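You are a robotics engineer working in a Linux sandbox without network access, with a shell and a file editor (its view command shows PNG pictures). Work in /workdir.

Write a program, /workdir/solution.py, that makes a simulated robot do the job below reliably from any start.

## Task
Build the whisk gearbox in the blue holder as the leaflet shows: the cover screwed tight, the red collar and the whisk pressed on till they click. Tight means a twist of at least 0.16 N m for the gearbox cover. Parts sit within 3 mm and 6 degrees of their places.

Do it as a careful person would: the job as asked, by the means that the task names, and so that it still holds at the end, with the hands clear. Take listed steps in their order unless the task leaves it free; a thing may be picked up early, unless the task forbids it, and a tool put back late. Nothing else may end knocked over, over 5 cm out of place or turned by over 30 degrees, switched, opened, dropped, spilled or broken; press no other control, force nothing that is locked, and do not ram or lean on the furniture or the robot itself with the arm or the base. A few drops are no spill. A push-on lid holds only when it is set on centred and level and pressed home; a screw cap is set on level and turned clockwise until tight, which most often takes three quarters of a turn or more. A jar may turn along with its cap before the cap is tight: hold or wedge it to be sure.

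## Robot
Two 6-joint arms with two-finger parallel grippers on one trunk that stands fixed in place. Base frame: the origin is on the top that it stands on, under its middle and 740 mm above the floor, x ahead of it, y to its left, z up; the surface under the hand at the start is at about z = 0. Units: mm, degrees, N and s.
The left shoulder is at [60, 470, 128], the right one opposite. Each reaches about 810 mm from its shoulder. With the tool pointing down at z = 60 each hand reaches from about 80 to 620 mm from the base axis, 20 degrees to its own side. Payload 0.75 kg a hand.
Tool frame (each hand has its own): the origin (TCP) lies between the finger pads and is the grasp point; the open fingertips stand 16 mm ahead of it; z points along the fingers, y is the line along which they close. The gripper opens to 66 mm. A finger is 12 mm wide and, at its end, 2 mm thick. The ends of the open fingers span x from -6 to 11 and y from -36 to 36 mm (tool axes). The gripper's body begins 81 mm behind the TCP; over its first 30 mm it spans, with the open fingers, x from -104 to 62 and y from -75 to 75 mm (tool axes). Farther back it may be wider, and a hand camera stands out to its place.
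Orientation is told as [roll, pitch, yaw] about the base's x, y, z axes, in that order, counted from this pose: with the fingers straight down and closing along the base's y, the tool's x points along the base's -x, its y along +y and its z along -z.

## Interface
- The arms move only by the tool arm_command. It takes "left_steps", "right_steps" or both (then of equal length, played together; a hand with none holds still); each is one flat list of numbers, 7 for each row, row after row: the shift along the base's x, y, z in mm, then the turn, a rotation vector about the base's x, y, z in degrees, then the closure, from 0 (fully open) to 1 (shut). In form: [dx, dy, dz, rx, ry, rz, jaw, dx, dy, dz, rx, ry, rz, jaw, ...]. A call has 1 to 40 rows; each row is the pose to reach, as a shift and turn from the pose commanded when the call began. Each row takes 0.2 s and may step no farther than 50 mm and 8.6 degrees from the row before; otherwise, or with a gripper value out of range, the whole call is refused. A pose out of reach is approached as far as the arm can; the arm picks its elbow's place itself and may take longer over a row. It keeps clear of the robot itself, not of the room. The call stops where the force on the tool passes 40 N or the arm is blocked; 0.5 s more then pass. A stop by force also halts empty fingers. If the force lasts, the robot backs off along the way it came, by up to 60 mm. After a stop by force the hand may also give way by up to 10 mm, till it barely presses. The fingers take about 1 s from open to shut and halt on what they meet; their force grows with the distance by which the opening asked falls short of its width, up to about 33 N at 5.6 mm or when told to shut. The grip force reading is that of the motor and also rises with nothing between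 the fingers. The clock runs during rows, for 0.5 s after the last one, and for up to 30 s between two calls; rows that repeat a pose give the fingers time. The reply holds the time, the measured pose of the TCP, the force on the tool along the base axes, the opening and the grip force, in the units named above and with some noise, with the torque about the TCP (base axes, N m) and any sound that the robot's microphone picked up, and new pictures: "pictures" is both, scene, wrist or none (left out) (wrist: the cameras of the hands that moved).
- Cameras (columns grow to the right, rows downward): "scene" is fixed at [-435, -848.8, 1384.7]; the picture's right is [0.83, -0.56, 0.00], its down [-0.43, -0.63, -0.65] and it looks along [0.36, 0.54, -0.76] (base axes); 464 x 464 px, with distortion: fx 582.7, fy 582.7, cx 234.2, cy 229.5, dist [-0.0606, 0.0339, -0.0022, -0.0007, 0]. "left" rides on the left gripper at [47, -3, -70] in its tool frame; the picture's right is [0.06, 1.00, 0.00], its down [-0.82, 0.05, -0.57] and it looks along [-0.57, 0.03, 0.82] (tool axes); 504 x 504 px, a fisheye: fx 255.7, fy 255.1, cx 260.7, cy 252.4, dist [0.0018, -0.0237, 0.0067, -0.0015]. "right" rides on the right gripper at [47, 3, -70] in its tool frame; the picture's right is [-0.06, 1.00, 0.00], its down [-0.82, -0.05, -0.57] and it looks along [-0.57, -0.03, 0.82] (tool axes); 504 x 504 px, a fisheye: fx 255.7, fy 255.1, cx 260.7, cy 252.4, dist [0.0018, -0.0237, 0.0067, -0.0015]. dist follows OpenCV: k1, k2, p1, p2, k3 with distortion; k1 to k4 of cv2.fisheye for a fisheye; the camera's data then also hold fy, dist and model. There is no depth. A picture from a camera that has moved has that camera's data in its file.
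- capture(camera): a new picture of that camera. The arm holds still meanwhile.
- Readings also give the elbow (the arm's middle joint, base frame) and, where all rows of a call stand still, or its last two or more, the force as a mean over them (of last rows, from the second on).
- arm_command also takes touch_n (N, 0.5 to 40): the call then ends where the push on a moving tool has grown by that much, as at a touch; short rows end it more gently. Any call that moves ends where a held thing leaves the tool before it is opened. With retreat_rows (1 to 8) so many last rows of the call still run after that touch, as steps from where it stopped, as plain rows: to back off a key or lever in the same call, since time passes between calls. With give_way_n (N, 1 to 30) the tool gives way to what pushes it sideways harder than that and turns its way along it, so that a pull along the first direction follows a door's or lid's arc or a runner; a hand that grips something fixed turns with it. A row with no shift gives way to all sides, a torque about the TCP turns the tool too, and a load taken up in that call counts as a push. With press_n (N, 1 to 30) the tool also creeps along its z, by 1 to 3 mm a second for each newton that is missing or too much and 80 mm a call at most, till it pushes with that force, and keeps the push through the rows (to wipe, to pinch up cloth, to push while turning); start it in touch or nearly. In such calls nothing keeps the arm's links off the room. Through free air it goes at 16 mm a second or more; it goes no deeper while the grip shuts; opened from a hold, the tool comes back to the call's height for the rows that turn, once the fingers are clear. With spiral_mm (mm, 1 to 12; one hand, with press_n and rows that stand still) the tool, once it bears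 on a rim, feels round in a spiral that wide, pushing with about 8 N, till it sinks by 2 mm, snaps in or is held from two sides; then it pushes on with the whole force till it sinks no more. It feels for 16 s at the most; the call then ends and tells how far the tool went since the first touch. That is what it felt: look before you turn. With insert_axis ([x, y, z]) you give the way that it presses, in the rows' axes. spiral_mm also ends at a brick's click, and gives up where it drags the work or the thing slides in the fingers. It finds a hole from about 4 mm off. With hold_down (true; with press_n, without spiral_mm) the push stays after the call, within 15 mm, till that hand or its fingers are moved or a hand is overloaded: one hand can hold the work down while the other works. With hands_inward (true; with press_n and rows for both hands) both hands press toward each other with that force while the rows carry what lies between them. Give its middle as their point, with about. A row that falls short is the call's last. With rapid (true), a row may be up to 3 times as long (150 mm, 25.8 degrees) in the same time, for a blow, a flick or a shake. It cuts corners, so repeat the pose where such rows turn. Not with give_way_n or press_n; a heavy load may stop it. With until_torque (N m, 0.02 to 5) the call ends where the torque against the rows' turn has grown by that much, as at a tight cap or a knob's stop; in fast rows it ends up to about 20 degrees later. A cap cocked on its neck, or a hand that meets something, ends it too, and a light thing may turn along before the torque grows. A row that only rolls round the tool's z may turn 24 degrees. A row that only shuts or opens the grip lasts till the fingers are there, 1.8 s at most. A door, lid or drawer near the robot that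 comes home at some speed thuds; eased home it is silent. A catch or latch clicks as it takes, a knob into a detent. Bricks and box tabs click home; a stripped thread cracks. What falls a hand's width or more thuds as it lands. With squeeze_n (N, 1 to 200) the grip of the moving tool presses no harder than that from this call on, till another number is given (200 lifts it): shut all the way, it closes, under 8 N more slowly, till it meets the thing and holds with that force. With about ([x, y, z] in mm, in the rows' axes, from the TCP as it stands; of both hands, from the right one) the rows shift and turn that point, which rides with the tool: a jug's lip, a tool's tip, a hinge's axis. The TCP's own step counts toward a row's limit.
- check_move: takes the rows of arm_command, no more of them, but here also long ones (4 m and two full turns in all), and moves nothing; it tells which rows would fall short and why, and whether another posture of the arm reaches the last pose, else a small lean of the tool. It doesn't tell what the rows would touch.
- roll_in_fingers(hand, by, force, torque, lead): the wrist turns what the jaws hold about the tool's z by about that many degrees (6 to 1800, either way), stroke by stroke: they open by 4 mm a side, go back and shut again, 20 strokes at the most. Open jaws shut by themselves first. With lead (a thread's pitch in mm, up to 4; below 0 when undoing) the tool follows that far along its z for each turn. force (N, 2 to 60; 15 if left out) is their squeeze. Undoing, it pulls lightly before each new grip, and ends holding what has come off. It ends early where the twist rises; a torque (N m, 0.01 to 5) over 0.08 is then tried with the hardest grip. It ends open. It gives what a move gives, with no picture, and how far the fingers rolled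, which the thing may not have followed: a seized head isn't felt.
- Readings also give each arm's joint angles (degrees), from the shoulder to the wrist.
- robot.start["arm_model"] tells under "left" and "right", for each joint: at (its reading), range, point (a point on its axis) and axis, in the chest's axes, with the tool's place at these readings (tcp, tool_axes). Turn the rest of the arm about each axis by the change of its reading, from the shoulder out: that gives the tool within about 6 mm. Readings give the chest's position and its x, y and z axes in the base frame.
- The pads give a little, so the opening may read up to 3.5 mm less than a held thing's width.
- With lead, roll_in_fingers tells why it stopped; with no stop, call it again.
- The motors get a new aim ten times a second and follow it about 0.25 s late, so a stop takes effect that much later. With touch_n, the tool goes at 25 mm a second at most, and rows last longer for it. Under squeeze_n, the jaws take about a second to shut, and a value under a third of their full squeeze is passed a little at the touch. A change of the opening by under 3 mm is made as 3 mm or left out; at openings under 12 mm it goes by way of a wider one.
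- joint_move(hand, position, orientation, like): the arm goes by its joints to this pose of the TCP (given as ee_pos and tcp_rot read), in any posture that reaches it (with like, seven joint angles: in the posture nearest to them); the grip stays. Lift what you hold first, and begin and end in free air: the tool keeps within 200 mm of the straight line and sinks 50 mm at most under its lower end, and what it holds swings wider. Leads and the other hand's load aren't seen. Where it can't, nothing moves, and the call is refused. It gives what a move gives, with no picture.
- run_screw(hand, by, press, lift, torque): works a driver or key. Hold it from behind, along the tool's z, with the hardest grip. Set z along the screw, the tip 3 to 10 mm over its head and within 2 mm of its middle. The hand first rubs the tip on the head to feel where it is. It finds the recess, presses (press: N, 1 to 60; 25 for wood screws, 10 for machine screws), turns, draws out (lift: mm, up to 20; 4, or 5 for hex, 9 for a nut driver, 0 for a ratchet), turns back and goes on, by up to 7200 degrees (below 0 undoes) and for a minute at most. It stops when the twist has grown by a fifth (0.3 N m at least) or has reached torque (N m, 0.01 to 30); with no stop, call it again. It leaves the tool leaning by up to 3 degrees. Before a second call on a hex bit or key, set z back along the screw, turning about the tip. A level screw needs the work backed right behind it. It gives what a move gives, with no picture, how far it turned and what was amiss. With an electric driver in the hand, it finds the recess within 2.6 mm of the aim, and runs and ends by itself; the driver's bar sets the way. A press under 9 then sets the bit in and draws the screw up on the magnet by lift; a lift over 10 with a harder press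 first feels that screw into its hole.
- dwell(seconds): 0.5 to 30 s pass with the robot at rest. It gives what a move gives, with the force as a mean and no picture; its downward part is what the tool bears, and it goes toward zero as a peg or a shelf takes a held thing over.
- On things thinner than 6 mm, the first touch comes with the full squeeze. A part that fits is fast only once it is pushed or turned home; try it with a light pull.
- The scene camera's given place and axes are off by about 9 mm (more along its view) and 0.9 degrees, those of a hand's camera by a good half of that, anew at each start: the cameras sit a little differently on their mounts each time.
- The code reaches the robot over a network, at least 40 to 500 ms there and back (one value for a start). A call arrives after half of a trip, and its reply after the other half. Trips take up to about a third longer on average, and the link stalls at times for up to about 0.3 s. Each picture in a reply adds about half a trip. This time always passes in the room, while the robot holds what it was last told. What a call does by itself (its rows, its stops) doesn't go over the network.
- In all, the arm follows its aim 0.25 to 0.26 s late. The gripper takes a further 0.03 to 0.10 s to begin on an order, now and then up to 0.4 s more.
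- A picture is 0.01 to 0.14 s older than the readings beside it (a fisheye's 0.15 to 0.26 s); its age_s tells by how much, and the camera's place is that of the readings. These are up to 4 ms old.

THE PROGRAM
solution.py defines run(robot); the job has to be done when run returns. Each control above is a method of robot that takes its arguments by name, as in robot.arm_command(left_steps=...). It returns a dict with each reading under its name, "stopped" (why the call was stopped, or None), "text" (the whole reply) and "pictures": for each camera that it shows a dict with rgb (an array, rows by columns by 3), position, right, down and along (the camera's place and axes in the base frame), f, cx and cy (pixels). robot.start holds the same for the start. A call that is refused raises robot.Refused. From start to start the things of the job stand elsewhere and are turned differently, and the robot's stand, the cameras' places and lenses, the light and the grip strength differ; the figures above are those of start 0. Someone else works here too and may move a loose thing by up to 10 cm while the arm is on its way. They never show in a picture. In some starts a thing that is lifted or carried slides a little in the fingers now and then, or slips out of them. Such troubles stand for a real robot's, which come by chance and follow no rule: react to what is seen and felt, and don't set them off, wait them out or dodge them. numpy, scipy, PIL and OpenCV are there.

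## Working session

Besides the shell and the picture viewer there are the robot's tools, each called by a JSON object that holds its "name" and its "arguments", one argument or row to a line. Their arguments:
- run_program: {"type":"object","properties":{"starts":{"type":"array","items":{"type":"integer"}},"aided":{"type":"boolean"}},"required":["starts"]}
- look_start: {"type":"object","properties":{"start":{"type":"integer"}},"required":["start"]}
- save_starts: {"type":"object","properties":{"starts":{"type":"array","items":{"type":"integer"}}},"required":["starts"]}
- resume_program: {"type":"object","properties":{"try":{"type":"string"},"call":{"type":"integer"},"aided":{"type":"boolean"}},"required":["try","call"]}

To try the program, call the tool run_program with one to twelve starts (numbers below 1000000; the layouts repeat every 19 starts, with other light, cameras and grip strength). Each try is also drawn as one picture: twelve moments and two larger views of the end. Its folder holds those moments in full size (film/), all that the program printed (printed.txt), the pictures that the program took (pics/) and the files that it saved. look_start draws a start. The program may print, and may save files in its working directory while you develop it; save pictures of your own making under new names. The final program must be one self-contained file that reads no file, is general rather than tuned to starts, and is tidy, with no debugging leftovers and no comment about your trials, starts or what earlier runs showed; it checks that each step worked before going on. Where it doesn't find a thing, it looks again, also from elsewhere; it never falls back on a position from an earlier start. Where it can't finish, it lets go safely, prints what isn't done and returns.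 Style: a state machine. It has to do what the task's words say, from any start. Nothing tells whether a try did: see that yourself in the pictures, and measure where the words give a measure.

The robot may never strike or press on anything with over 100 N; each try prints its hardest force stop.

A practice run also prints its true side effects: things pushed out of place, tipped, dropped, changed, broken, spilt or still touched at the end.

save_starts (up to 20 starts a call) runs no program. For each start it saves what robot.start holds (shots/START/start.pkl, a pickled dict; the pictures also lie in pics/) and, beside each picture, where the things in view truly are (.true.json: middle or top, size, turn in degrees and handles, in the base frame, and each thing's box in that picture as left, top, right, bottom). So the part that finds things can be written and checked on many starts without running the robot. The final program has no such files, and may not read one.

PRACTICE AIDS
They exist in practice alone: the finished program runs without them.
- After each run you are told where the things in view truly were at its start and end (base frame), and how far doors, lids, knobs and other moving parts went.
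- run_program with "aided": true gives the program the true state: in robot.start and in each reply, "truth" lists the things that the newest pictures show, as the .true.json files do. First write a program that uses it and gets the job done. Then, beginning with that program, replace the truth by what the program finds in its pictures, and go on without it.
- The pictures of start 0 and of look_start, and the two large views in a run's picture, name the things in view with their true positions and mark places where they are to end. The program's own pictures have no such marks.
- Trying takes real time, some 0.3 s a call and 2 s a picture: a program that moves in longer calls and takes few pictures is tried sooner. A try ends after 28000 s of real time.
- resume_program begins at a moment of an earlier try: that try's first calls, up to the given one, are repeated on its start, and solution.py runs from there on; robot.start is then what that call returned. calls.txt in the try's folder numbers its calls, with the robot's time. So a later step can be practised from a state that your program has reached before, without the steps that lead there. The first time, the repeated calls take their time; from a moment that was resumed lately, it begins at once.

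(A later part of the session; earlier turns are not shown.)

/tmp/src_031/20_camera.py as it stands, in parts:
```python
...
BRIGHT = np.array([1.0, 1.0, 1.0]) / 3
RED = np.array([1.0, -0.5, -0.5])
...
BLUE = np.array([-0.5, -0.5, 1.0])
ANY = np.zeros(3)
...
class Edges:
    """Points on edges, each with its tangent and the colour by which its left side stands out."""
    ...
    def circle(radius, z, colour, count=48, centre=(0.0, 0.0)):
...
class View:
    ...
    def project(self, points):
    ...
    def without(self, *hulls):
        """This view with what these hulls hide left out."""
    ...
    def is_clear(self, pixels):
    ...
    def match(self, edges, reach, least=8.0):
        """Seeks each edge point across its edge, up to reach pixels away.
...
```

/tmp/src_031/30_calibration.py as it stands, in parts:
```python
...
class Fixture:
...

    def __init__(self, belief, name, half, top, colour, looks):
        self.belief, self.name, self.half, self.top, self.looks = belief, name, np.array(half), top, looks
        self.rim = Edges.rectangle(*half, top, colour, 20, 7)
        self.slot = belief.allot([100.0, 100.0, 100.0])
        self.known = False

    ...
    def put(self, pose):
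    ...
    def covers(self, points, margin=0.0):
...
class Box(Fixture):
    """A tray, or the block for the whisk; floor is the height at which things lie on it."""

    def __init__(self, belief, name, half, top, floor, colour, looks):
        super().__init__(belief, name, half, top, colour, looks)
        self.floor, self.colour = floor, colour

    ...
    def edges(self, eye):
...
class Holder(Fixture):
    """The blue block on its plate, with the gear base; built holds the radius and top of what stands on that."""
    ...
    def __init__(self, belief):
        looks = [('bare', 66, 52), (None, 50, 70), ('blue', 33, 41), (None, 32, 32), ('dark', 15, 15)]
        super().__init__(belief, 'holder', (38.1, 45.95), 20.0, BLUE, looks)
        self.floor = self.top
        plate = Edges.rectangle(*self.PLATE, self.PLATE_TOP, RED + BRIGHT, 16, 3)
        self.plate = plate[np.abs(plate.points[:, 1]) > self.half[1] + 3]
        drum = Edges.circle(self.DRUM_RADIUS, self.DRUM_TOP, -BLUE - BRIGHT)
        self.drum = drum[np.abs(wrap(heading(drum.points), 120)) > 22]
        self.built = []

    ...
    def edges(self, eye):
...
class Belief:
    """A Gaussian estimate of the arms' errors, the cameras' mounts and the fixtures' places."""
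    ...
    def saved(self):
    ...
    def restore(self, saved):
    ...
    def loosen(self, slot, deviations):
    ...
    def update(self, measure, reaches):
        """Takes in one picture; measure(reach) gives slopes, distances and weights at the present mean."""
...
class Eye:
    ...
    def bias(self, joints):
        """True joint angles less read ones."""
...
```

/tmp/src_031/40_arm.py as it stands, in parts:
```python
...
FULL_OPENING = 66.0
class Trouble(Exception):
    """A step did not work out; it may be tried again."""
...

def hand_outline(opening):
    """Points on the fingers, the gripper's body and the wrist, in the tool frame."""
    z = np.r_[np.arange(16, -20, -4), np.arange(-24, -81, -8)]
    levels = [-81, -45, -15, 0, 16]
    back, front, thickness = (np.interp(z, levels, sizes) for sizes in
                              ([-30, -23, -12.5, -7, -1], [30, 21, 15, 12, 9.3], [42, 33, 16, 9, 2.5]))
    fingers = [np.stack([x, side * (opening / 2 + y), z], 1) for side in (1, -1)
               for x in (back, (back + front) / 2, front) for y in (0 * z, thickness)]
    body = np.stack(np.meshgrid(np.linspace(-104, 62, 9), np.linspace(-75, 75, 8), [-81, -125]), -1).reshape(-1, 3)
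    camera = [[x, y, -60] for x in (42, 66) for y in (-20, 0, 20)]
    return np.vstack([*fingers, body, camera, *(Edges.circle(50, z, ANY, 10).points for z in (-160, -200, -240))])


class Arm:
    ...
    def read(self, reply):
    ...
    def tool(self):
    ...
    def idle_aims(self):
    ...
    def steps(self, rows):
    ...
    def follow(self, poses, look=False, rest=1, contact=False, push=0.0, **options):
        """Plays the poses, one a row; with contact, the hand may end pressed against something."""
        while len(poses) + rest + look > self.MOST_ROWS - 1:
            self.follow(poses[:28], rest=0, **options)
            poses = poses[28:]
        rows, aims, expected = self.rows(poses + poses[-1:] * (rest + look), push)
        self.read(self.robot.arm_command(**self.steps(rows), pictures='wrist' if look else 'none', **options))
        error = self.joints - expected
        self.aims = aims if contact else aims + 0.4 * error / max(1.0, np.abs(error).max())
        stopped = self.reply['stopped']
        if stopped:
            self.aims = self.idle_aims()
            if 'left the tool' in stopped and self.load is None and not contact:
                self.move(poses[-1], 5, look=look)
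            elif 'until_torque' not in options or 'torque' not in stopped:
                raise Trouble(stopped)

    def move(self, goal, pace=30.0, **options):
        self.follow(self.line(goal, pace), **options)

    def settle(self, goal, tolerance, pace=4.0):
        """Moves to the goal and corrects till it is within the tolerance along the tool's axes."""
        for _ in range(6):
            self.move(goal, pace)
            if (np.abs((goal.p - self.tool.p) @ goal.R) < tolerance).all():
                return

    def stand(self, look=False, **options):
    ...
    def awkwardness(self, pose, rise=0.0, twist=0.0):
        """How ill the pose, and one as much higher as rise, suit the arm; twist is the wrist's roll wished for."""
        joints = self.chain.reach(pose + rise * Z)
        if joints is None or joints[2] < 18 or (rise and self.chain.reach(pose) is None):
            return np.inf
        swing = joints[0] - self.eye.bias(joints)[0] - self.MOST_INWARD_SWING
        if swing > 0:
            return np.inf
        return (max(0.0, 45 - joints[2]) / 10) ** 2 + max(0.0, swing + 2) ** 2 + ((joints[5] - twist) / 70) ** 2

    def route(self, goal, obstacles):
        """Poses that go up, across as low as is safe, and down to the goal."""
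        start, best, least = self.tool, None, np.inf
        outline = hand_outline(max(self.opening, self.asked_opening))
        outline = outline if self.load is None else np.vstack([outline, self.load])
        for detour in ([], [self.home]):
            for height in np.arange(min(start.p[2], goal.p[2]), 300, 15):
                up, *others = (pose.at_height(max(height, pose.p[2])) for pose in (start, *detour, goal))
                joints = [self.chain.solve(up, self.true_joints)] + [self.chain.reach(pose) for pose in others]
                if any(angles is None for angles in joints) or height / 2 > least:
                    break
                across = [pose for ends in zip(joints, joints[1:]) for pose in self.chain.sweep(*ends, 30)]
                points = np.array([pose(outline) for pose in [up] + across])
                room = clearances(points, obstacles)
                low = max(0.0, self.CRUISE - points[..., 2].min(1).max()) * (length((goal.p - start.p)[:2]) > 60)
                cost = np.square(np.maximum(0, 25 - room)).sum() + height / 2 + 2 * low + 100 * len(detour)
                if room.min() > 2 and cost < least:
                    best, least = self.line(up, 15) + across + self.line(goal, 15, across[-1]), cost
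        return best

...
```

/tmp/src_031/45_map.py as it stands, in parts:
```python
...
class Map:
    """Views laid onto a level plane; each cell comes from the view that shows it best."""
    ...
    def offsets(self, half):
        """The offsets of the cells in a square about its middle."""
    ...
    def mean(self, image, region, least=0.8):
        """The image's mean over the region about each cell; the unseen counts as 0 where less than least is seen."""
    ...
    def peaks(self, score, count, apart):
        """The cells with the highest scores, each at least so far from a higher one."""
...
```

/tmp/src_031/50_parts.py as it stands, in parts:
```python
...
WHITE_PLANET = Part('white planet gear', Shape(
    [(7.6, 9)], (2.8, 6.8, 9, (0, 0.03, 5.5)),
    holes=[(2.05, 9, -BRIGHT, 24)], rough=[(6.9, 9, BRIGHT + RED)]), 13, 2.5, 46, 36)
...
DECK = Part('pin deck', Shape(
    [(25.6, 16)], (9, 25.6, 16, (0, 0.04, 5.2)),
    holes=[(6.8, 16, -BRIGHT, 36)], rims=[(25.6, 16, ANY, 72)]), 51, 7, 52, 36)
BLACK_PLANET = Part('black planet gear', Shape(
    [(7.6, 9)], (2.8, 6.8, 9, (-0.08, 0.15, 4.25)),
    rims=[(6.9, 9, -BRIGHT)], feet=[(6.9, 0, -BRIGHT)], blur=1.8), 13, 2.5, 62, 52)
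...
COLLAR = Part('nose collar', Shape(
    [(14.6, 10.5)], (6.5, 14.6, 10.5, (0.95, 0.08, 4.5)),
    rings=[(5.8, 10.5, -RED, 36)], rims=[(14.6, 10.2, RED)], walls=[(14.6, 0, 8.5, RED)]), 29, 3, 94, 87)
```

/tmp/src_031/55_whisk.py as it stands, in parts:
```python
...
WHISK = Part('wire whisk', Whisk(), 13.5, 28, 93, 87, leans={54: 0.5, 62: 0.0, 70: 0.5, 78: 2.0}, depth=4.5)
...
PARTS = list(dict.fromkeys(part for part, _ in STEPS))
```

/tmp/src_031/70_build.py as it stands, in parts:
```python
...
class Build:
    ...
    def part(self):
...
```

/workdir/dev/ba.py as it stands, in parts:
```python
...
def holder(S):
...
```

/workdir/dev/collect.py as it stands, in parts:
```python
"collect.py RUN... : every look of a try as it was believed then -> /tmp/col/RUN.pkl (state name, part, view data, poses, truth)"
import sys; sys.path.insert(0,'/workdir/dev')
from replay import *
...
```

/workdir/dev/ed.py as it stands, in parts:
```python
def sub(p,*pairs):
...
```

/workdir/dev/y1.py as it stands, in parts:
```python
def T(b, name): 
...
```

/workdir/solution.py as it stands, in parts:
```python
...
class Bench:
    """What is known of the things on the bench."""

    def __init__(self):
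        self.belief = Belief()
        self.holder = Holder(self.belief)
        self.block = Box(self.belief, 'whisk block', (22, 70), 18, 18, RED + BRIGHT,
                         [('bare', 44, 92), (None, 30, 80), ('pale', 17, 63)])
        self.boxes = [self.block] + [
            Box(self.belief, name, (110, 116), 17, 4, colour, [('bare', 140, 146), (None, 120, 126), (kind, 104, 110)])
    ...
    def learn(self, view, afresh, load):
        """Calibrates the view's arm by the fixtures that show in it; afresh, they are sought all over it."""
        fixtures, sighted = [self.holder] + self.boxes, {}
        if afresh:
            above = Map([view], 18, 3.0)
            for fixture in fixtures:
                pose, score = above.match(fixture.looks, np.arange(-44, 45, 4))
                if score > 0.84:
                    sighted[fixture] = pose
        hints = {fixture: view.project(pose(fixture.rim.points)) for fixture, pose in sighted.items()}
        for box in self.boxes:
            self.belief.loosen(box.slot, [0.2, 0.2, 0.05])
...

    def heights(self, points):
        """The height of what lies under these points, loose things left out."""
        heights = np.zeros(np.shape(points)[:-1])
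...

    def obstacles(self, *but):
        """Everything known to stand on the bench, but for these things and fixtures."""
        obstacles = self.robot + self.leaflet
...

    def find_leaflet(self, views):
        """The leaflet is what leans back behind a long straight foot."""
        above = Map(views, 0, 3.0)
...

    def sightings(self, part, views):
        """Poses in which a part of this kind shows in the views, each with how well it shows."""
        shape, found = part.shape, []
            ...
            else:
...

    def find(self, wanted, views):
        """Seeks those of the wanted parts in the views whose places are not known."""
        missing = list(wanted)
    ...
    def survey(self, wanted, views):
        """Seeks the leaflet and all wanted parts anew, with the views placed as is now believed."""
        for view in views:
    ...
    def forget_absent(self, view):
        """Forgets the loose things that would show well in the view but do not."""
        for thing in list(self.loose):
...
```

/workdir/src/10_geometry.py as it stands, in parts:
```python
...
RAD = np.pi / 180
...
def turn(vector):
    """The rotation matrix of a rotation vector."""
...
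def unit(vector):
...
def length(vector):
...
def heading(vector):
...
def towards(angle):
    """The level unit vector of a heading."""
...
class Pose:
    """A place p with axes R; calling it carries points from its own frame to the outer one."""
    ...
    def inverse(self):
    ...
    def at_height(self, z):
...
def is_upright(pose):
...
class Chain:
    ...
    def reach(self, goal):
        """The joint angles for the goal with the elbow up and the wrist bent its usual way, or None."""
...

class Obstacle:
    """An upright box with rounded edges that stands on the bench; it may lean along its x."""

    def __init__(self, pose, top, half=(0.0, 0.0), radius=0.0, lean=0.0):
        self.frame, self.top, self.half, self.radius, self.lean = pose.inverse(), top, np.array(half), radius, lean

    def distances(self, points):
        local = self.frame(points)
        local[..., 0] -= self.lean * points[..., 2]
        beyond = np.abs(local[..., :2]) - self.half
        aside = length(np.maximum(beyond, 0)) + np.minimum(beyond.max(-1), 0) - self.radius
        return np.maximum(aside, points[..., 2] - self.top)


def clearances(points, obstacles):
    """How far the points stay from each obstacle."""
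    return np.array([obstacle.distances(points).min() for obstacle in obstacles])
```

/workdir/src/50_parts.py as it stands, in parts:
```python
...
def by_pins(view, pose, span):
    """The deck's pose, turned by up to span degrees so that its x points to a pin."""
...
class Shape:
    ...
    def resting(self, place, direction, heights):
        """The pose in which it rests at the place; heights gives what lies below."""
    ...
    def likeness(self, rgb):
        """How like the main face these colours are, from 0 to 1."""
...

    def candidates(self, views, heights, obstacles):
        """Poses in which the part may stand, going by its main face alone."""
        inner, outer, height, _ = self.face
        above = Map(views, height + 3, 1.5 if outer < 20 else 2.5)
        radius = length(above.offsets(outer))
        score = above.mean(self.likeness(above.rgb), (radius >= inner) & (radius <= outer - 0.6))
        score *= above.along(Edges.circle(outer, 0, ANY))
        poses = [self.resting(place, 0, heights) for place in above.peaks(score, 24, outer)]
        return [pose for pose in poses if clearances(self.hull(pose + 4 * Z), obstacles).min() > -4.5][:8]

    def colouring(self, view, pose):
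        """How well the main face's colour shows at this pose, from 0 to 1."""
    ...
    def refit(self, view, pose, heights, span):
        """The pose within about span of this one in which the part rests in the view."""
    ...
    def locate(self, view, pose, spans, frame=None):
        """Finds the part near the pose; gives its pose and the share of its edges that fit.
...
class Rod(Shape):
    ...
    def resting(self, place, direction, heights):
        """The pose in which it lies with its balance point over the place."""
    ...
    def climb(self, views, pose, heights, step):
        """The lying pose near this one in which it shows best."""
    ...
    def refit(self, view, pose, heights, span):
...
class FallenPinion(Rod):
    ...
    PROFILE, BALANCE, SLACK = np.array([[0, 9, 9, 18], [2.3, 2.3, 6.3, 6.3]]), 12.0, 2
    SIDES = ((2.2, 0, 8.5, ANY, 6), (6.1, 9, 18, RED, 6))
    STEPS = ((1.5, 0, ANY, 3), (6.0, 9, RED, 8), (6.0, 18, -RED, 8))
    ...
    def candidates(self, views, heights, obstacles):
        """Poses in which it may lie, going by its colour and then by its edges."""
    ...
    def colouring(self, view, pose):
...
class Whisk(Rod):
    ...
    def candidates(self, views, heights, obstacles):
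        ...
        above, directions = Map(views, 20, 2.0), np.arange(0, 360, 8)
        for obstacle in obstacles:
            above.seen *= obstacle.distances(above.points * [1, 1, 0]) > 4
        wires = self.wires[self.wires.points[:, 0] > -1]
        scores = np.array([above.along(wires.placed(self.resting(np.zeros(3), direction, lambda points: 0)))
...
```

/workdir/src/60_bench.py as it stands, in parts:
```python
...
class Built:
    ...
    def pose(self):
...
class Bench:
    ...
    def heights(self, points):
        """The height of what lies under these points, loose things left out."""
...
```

```bash
cd /workdir; grep -h turned runs/031_start*/out.txt | grep -v collar | awk '{for(i=1;i<=NF;i++) if($i=="turned") printf "%s ", $(i+1)} END{print ""}' | cut -c1-400
cat > /tmp/e.py <<'E'
import sys; sys.path.insert(0,'/workdir/dev')
from ed import sub
sub('src/40_arm.py',
('''def hand_outline(opening):
    """Points on the fingers, the gripper's body and the wrist, in the tool frame."""
    z = np.r_[np.arange(16, -20, -4), np.arange(-24, -81, -8)]
    levels = [-81, -45, -15, 0, 16]
    back, front, thickness = (np.interp(z, levels, sizes) for sizes in
                              ([-30, -23, -12.5, -7, -1], [30, 21, 15, 12, 9.3], [42, 33, 16, 9, 2.5]))
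    fingers = [np.stack([x, side * (opening / 2 + y), z], 1) for side in (1, -1)
               for x in (back, (back + front) / 2, front) for y in (0 * z, thickness)]
    body = np.stack(np.meshgrid(np.linspace(-104, 62, 9), np.linspace(-75, 75, 8), [-81, -125]), -1).reshape(-1, 3)
    camera = [[x, y, -60] for x in (42, 66) for y in (-20, 0, 20)]
    return np.vstack([*fingers, body, camera, *(Edges.circle(50, z, ANY, 10).points for z in (-160, -200, -240))])
''','''def finger_outline(opening, sides=(0, 1)):
    """Points on the fingers' inner (0) and outer (1) sides, in the tool frame."""
    z = np.r_[np.arange(16, -20, -4), np.arange(-24, -81, -8)]
    levels = [-81, -45, -15, 0, 16]
    rear, front, thickness = (np.interp(z, levels, sizes) for sizes in
                              ([-30, -23, -12.5, -7, -1], [30, 21, 15, 12, 9.3], [42, 33, 16, 9, 2.5]))
    return np.vstack([np.stack([x, finger * (opening / 2 + side * thickness), z], 1)
                      for finger in (1, -1) for x in (rear, (rear + front) / 2, front) for side in sides])


def hand_outline(opening):
    """Points on the fingers, the gripper's body, the camera and the wrist, in the tool frame."""
    body = np.stack(np.meshgrid(np.linspace(-104, 62, 9), np.linspace(-75, 75, 8), [-81, -125]), -1).reshape(-1, 3)
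    camera = [[x, y, -60] for x in (42, 66) for y in (-20, 0, 20)]
    wrist = [Edges.circle(50, z, ANY, 10).points for z in (-160, -200, -240)]
    return np.vstack([finger_outline(min(opening, FULL_OPENING)), body, camera, *wrist])
'''),
('''        while len(poses) + rest + look > self.MOST_ROWS - 1:
            self.follow(poses[:28], rest=0, **options)
            poses = poses[28:]
        rows, aims, expected = self.rows(poses + poses[-1:] * (rest + look), push)
        self.read(self.robot.arm_command(**self.steps(rows), pictures='wrist' if look else 'none', **options))
        error = self.joints - expected
        self.aims = aims if contact else aims + 0.4 * error / max(1.0, np.abs(error).max())
        stopped = self.reply['stopped']
        if stopped:
            self.aims = self.idle_aims()
            if 'left the tool' in stopped and self.load is None and not contact:
                self.move(poses[-1], 5, look=look)
            elif 'until_torque' not in options or 'torque' not in stopped:
                raise Trouble(stopped)
''','''        rows, aims, expected = self.rows(poses + poses[-1:] * (rest + look), push)
        if len(rows) > self.MOST_ROWS and len(poses) > 1:
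            self.follow(poses[:len(poses) // 2], False, 0, contact, push, **options)
            if not self.reply['stopped']:
                self.follow(poses[len(poses) // 2:], look, rest, contact, push, **options)
            return
        self.read(self.robot.arm_command(**self.steps(rows), pictures='wrist' if look else 'none', **options))
        error, stopped = self.joints - expected, self.reply['stopped']
        self.aims = aims if contact else aims + 0.4 * error / max(1.0, np.abs(error).max())
        if not stopped and ('out of reach' in self.reply['text'] or (np.abs(error).max() > 5 and not contact)):
            stopped = 'the arm falls short'
        if stopped:
            self.aims = self.idle_aims()
            if 'left the tool' in stopped and self.load is None and not contact:
                self.move(poses[-1], 5, look=look)
            elif 'until_torque' not in options or 'torque' not in stopped:
                raise Trouble(stopped)
'''),
('''        for _ in range(6):
            self.move(goal, pace)
            if (np.abs((goal.p - self.tool.p) @ goal.R) < tolerance).all():
                return
''','''        for count in range(7):
            self.move(goal, pace)
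            miss = np.abs((goal.p - self.tool.p) @ goal.R)
            if (miss < np.multiply(tolerance, 1 + 0.1 * count)).all():
                return
            if count and miss.max() > 6:
                break
        raise Trouble('something is in the way of the hand')
'''),
('''        if joints is None or joints[2] < 18 or (rise and self.chain.reach(pose) is None):
            return np.inf
        swing = joints[0] - self.eye.bias(joints)[0] - self.MOST_INWARD_SWING
        if swing > 0:
            return np.inf
        return (max(0.0, 45 - joints[2]) / 10) ** 2 + max(0.0, swing + 2) ** 2 + ((joints[5] - twist) / 70) ** 2
''','''        low = self.chain.reach(pose) if rise and joints is not None else joints
        if low is None:
            return np.inf
        swing = joints[0] - self.eye.bias(joints)[0] - self.MOST_INWARD_SWING
        elbow, wrist = joints[2], min(joints[4], low[4])
        if swing > 0 or elbow < 18 or wrist < 15 or abs(joints[3] - low[3]) > 90:
            return np.inf
        return np.square(np.maximum([(45 - elbow) / 10, (35 - wrist) / 8, swing + 2, abs(joints[5] - twist) / 70], 0)).sum()
'''))
sub('src/50_parts.py',
('''    SIDES = ((2.2, 0, 8.5, ANY, 6), (6.1, 9, 18, RED, 6))''','''    SIDES = ((2.2, 0, 8.5, ANY, 6), (6.3, 9, 18, RED, 6))'''),
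('''    def candidates(self, views, heights, obstacles):
        """Poses in which it may lie, going by its colour and then by its edges."""
        above, poses = Map(views, 8, 1.5), []
        brass = above.mean(self.likeness(above.rgb), length(above.offsets(5)) < 5)
        for place in above.peaks(brass, 5, 12):
            view = min(views, key=lambda view: length(place - view.pose.p) / (0.1 + view.is_clear(view.project(place))))
            guesses = [self.resting(place - 1.5 * towards(direction), direction, heights) for direction in range(0, 360, 15)]
            fits = [self.locate(view, guess, (3, 3, 0.1))[0] for guess in guesses]
            poses.append(max(fits, key=functools.partial(self.presence, view)))
        return poses
''','''    def near(self, view, head, heights):
        """The pose in which it shows best with its head near the line of sight through this point."""
        sight = head - view.pose.p
        place = head + sight * (heights(head) + 6 - head[2]) / sight[2]
        guesses = [self.resting(place - 1.5 * towards(direction), direction, heights) for direction in range(0, 360, 15)]
        return max((self.locate(view, guess, (4, 4, 0.1))[0] for guess in guesses), key=functools.partial(self.presence, view))
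'''))
E
python /tmp/e.py
```

```text
185 370 555 740 925 1085 1090 1090 1090 1090 1090 1090 1090 1090 1090 1090 1090 1090 185 370 555 740 925 1085 1085 1085 1085 1085 1085 1085 1085 1085 1085 1085 1085 1085 1085 1085 1085 1085 1085 1085 1085 1085 1085 1085 1085 1085 1085 1085 1085 1085 1085 1085 1085 1085 1085 1085 1085 1085 1085 1085 1085 1085 1085 1085 1085 1085 1085 1085 1085 1085 1085 1085 1085 1085 1085 1085 1085 1085 1085 1085 
```

```bash
cd /workdir; cat > src/60_bench.py <<'E'
# ---------------------------------------------------------------- the bench

class Thing:
    """A loose part and where it is."""

    def __init__(self, part, pose):
        self.part, self.pose = part, pose

    @property
    def shape(self):
        return self.part.shape if is_upright(self.pose) else self.part.fallen or self.part.shape


class Built:
    """A part in the holder; local is its place in the holder's frame, and done tells that it needs no more work."""

    def __init__(self, part, holder, local):
        self.part, self.shape, self.holder, self.local, self.done = part, part.shape, holder, local, False

    @property
    def pose(self):
        return self.holder.pose @ self.local


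class Bench:
    """What is known of the things on the bench."""

    def __init__(self):
        self.belief = Belief()
        self.holder = Holder(self.belief)
        self.block = Box(self.belief, (22, 70), 18, 18, RED + BRIGHT, [('bare', 44, 92), (None, 30, 80), ('pale', 17, 63)])
        self.boxes = [self.block] + [
            Box(self.belief, (110, 116), 17, 4, colour, [('bare', 140, 146), (None, 120, 126), (kind, 104, 110)])
            for kind, colour in (('blue', BLUE), ('pale', RED + BRIGHT))]
        self.robot = [Obstacle(Pose([-10, 0, 0]), 600, radius=55)]
        self.robot += [Obstacle(Pose([60, side * 470, 0]), top, radius=radius) for side in (1, -1)
                       for radius, top in ((105, 30), (85, 190))]
        self.leaflet = []
        self.loose, self.built, self.refuted = [], [], []
        self.surveyed = self.clicked = False

    def learn(self, view, afresh, load):
        """Calibrates the view's arm by the fixtures that show in it; afresh, they are sought all over it."""
        fixtures, sighted = [self.holder] + self.boxes, {}
        self.holder.built = [(length(thing.local.p[:2]) + radius, thing.local.p[2] + top)
                             for thing in self.built for radius, top in thing.shape.drums]
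        if afresh:
            above = Map([view], 18, 3.0)
            for fixture in fixtures:
                pose, score = above.match(fixture.looks, np.arange(-44, 45, 4))
                if score > 0.84:
                    sighted[fixture] = pose
        hints = {fixture: view.project(pose(fixture.rim.points)) for fixture, pose in sighted.items()}
        for box in self.boxes:
            self.belief.loosen(box.slot, [0.2, 0.2, 0.05])
        near = [fixture for fixture, pose in sighted.items() if length(pose.p - fixture.pose.p) < 70]
        view.eye.learn(view, [fixture for fixture in fixtures if fixture.known], {key: hints[key] for key in near}, load)
        for fixture, pose in sighted.items():
            if fixture not in view.matched and (fixture in self.boxes or not fixture.known):
                before, known, matched = self.belief.saved(), fixture.known, view.matched
                fixture.put(pose)
                view.eye.learn(view, [fixture], {fixture: hints[fixture]}, load)
                if view.matched.get(fixture, (0, 0))[1] < 25:
                    self.belief.restore(before)
                    fixture.known = known
                view.matched.update(matched)

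    def heights(self, points):
        """The height of what lies under these points, loose things left out."""
        heights = np.zeros(np.shape(points)[:-1])
        for fixture in self.boxes + [self.holder]:
            if fixture is self.holder:
                heights[(np.abs(fixture.pose.inverse()(points)[..., :2]) < fixture.PLATE).all(-1)] = fixture.PLATE_TOP
            heights[fixture.covers(points)] = fixture.top
            heights[fixture.covers(points, -6)] = fixture.floor
        return heights

    def obstacles(self, *but):
        """Everything known to stand on the bench, but for these things and fixtures."""
        obstacles = self.robot + self.leaflet
        for fixture in [self.holder] + self.boxes:
            obstacles += fixture.obstacles() if fixture.known and fixture not in but else []
        for thing in self.loose + self.built:
            obstacles += thing.shape.obstacles(thing.pose) if thing not in but else []
            if thing.part is DECK and thing in self.built:
                obstacles += [Obstacle(Pose(pin), BLACK_PLANET.meet, radius=2) for pin in thing.pose(Holder.PINS)]
        return Obstacles(obstacles)

    def free_spots(self, thing):
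        """Poses on the bare bench in which a thing that was taken up can be set down, each with its cost."""
        obstacles, spots = self.obstacles(), []
        half = 0 if is_upright(thing.pose) and thing.part is not WHISK else thing.shape.height / 2
        shape = thing.shape
        for place in np.array([[x, y, 0] for x in range(180, 440, 35) for y in range(-280, 281, 35)], float):
            for direction in range(0, 360, 30):
                line = place + np.outer(np.linspace(-half, half, 15), towards(direction))
                room = obstacles.clearances(line).min() - shape.radius
                if room > 8 and not self.heights(line).any():
                    spots.append((length(place - thing.pose.p) / 100 + (40 / room) ** 2, place, direction))
        spots.sort(key=lambda spot: spot[0])
        return [(cost, shape.resting(place, direction, self.heights)) for cost, place, direction in spots[:150]]

    # -------------------------------------------------------- finding

    def find_leaflet(self, views):
        """The leaflet is what leans back behind a long straight foot."""
        above = Map(views, 0, 3.0)
        above.seen *= above.points[..., 0] > self.holder.pose.p[0] + 60
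        pose, score = above.match([('bare', 8, 205, -14), ('taken', 25, 205, 28)], np.arange(-30, 31, 2), 0.3)
        self.leaflet = [Obstacle(pose + 100 * pose.R[:, 0], 270, (105, 225), lean=0.6)] if score > 0.6 else []

    def sightings(self, part, views):
        """Poses in which a part of this kind shows in the views, each with how well it shows."""
        shape, found = part.shape, []
        poses = shape.candidates(views, self.heights, self.obstacles(self.block) if part is WHISK else self.obstacles())
        if part is WHISK:
            poses += [Pose(self.block.pose([0, y, 7])) for y in (-42.5, 42.5) if self.block.known]
            poses += [thing.pose.at_height(WHISK.seat) for thing in self.built if thing.part is COLLAR]
        for pose in poses:
            hull = shape.hull(pose)
            showing = [view for view in views if view.is_clear(view.project(hull)).mean() > 0.7]
            blur = {view: length(pose.p - view.pose.p) ** 2 / view.pose.p[2] for view in showing}
            showing = [view for view in sorted(showing, key=blur.get)[:3] if blur[view] < 1.7 * min(blur.values())]
            if part is not WHISK:
                fits = [shape.refit(view, pose, self.heights, 5) for view in showing]
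            else:
                fits = [pose if is_upright(pose) else shape.climb(showing[:2], pose, self.heights, 4)] * len(showing)
            scores = sorted(shape.presence(view, fit) for view, fit in zip(showing, fits))[-2:]
            if scores and not any(old.part is part and length(old.pose.p - fits[0].p) < 8 for old in self.refuted):
                like_screw = part is WHITE_PLANET and length(self.holder.pose(Holder.SCREWS) - fits[0].p).min() < 7
                found.append((np.mean(scores) * (0.4 if like_screw else 1), Thing(part, fits[0])))
        return found

    def find(self, wanted, views):
        """Seeks those of the wanted parts in the views whose places are not known."""
        missing = list(wanted)
        for thing in self.loose:
            missing.remove(thing.part)
        for kinds in ([part for part in PARTS if part is not WHISK], [WHISK]):
            found = [pair for part in kinds if part in missing for pair in self.sightings(part, views)]
            for score, thing in sorted(found, key=lambda pair: -pair[0]):
                apart = thing.part is WHISK or all(
                    length((thing.pose.p - other.pose.p)[:2]) > thing.shape.radius + other.shape.radius - 4
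                    for other in self.loose if other.part is not WHISK)
                if score > 0.3 and thing.part in missing and apart:
                    missing.remove(thing.part)
                    self.loose.append(thing)

    def survey(self, wanted, views):
        """Seeks the leaflet and all wanted parts anew, with the views placed as is now believed."""
        for view in views:
            view.eye.place(view)
        self.loose = []
        self.find_leaflet(views)
        self.find(wanted, views)

    def forget_absent(self, view):
        """Forgets the loose things that would show well in the view but do not."""
        for thing in list(self.loose):
            shape = thing.shape
            if view.is_clear(view.project(shape.hull(thing.pose))).all() and length(thing.pose.p - view.pose.p) < 330:
                pose = thing.pose if thing.part is WHISK else shape.refit(view, thing.pose, self.heights, 5)
                if shape.presence(view, pose) < 0.12:
                    self.loose.remove(thing)

    def confirm(self, thing, view, span, doubtful):
        """Measures where a loose thing is, and tells whether it shows there; if not, it is given up.

        Seen at a slant, a standing part looks like a fallen one, so there it is taken for fallen only if doubtful.
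        """
        shape, fallen = thing.shape, thing.part.fallen
        pose = shape.refit(view, thing.pose, self.heights, span)
        if thing.part is DECK:
            pose = by_pins(view, pose, 60)
        presence = shape.presence(view, pose)
        if fallen and shape is not fallen:
            head = pose(shape.height * Z)
            if doubtful or presence < 0.25 or unit(view.pose.p - head)[2] > np.sin(60 * RAD):
                lying = fallen.near(view, head, self.heights)
                if fallen.presence(view, lying) > 0.3:
                    pose, presence = lying, 1.0
        if presence < 0.25:
            self.loose.remove(thing)
            self.refuted.append(thing)
            return False
        thing.pose = pose
        return True

    # -------------------------------------------------------- the build

    def sight_built(self, thing, view):
        """Where a built part shows in the view, the share of its edges that fit there, and the view without later parts."""
        later = self.built[self.built.index(thing) + 1:]
        view = view.without(*(other.shape.hull(other.pose) for other in later))
        frame = Pose(thing.pose.p, turn(heading(thing.pose.p - view.pose.p) * Z))
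        spans = (0.05 if thing.part is COLLAR and thing.done else 2.5, 2.5, 0.1)
        return *thing.part.seated.locate(view, thing.pose, spans, frame), view

    def shift_of(self, part, view):
        """How far a built part, which has some play, sits beside its place."""
        thing = next(thing for thing in self.built if thing.part is part)
        pose, fit, _ = self.sight_built(thing, view)
        return (pose.p - thing.pose.p) * (1 - Z) * (fit > 0.4)

    def showing(self, thing, view):
        """How well a built part shows in its place, from 0 to 1."""
        pose, _, view = self.sight_built(thing, view)
        return max(thing.part.seated.presence(view, pose), thing.shape.colouring(view, pose))
E
python - <<'E'
import sys; sys.path.insert(0,'/workdir/dev')
from ed import sub
s=open('/workdir/src/10_geometry.py').read()
i=s.index('class Obstacle:')
s=s[:i]+'''class Obstacle:
    """An upright box with rounded edges that stands on the bench; it may lean along its x."""

    def __init__(self, pose, top, half=(0.0, 0.0), radius=0.0, lean=0.0):
        frame = pose.inverse()
        self.axes = np.array([frame.R[0] - lean * Z, frame.R[1], Z])
        self.origin, self.half, self.radius = np.r_[frame.p[:2], -top], half, radius


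class Obstacles:
    """Many obstacles at once."""

    def __init__(self, many):
        self.axes, self.origin, self.half, self.radius = (
            np.array([getattr(one, name) for one in many], np.float32) for name in ('axes', 'origin', 'half', 'radius'))

    def distances(self, points):
        """The distance of each point, in the columns, from each obstacle; it is below 0 inside."""
        x, y, z = np.moveaxis(self.axes @ np.reshape(points, (-1, 3)).T.astype(np.float32) + self.origin[..., None], 1, 0)
        x, y = np.abs(x) - self.half[:, :1], np.abs(y) - self.half[:, 1:]
        aside = np.sqrt(np.maximum(x, 0) ** 2 + np.maximum(y, 0) ** 2) + np.minimum(np.maximum(x, y), 0)
        return np.maximum(aside - self.radius[:, None], z)

    def clearances(self, points):
        """How far the points stay from each obstacle."""
        return self.distances(points).min(1)
'''
open('/workdir/src/10_geometry.py','w').write(s)
sub('src/30_calibration.py',
('''    def __init__(self, belief, name, half, top, colour, looks):
        self.belief, self.name, self.half, self.top, self.looks = belief, name, np.array(half), top, looks''','''    def __init__(self, belief, half, top, colour, looks):
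        self.belief, self.half, self.top, self.looks = belief, np.array(half), top, looks'''),
('''    def __init__(self, belief, name, half, top, floor, colour, looks):
        super().__init__(belief, name, half, top, colour, looks)''','''    def __init__(self, belief, half, top, floor, colour, looks):
        super().__init__(belief, half, top, colour, looks)'''),
("super().__init__(belief, 'holder', (38.1, 45.95)","super().__init__(belief, (38.1, 45.95)"))
sub('src/40_arm.py',("room = clearances(points, obstacles)","room = obstacles.clearances(points)"))
sub('src/50_parts.py',("if clearances(self.hull(pose + 4 * Z), obstacles).min() > -4.5]","if obstacles.clearances(self.hull(pose + 4 * Z)).min() > -4.5]"),
('''        for obstacle in obstacles:
            above.seen *= obstacle.distances(above.points * [1, 1, 0]) > 4
''','''        above.seen *= [obstacles.distances(row * (1 - Z)).min(0) > 4 for row in above.points]
'''))
E
grep -n "clearances\|\.name" src/*.py | grep -v 70_build
```

```text
src/10_geometry.py:186:    def clearances(self, points):
src/40_arm.py:195:                room = obstacles.clearances(points)
src/50_parts.py:83:        return [pose for pose in poses if obstacles.clearances(self.hull(pose + 4 * Z)).min() > -4.5][:8]
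src/55_kit.py:16:        self.name, self.shape, self.fallen, self.width, self.grip = name, shape, fallen, width, grip
src/60_bench.py:97:                room = obstacles.clearances(line).min() - shape.radius
```

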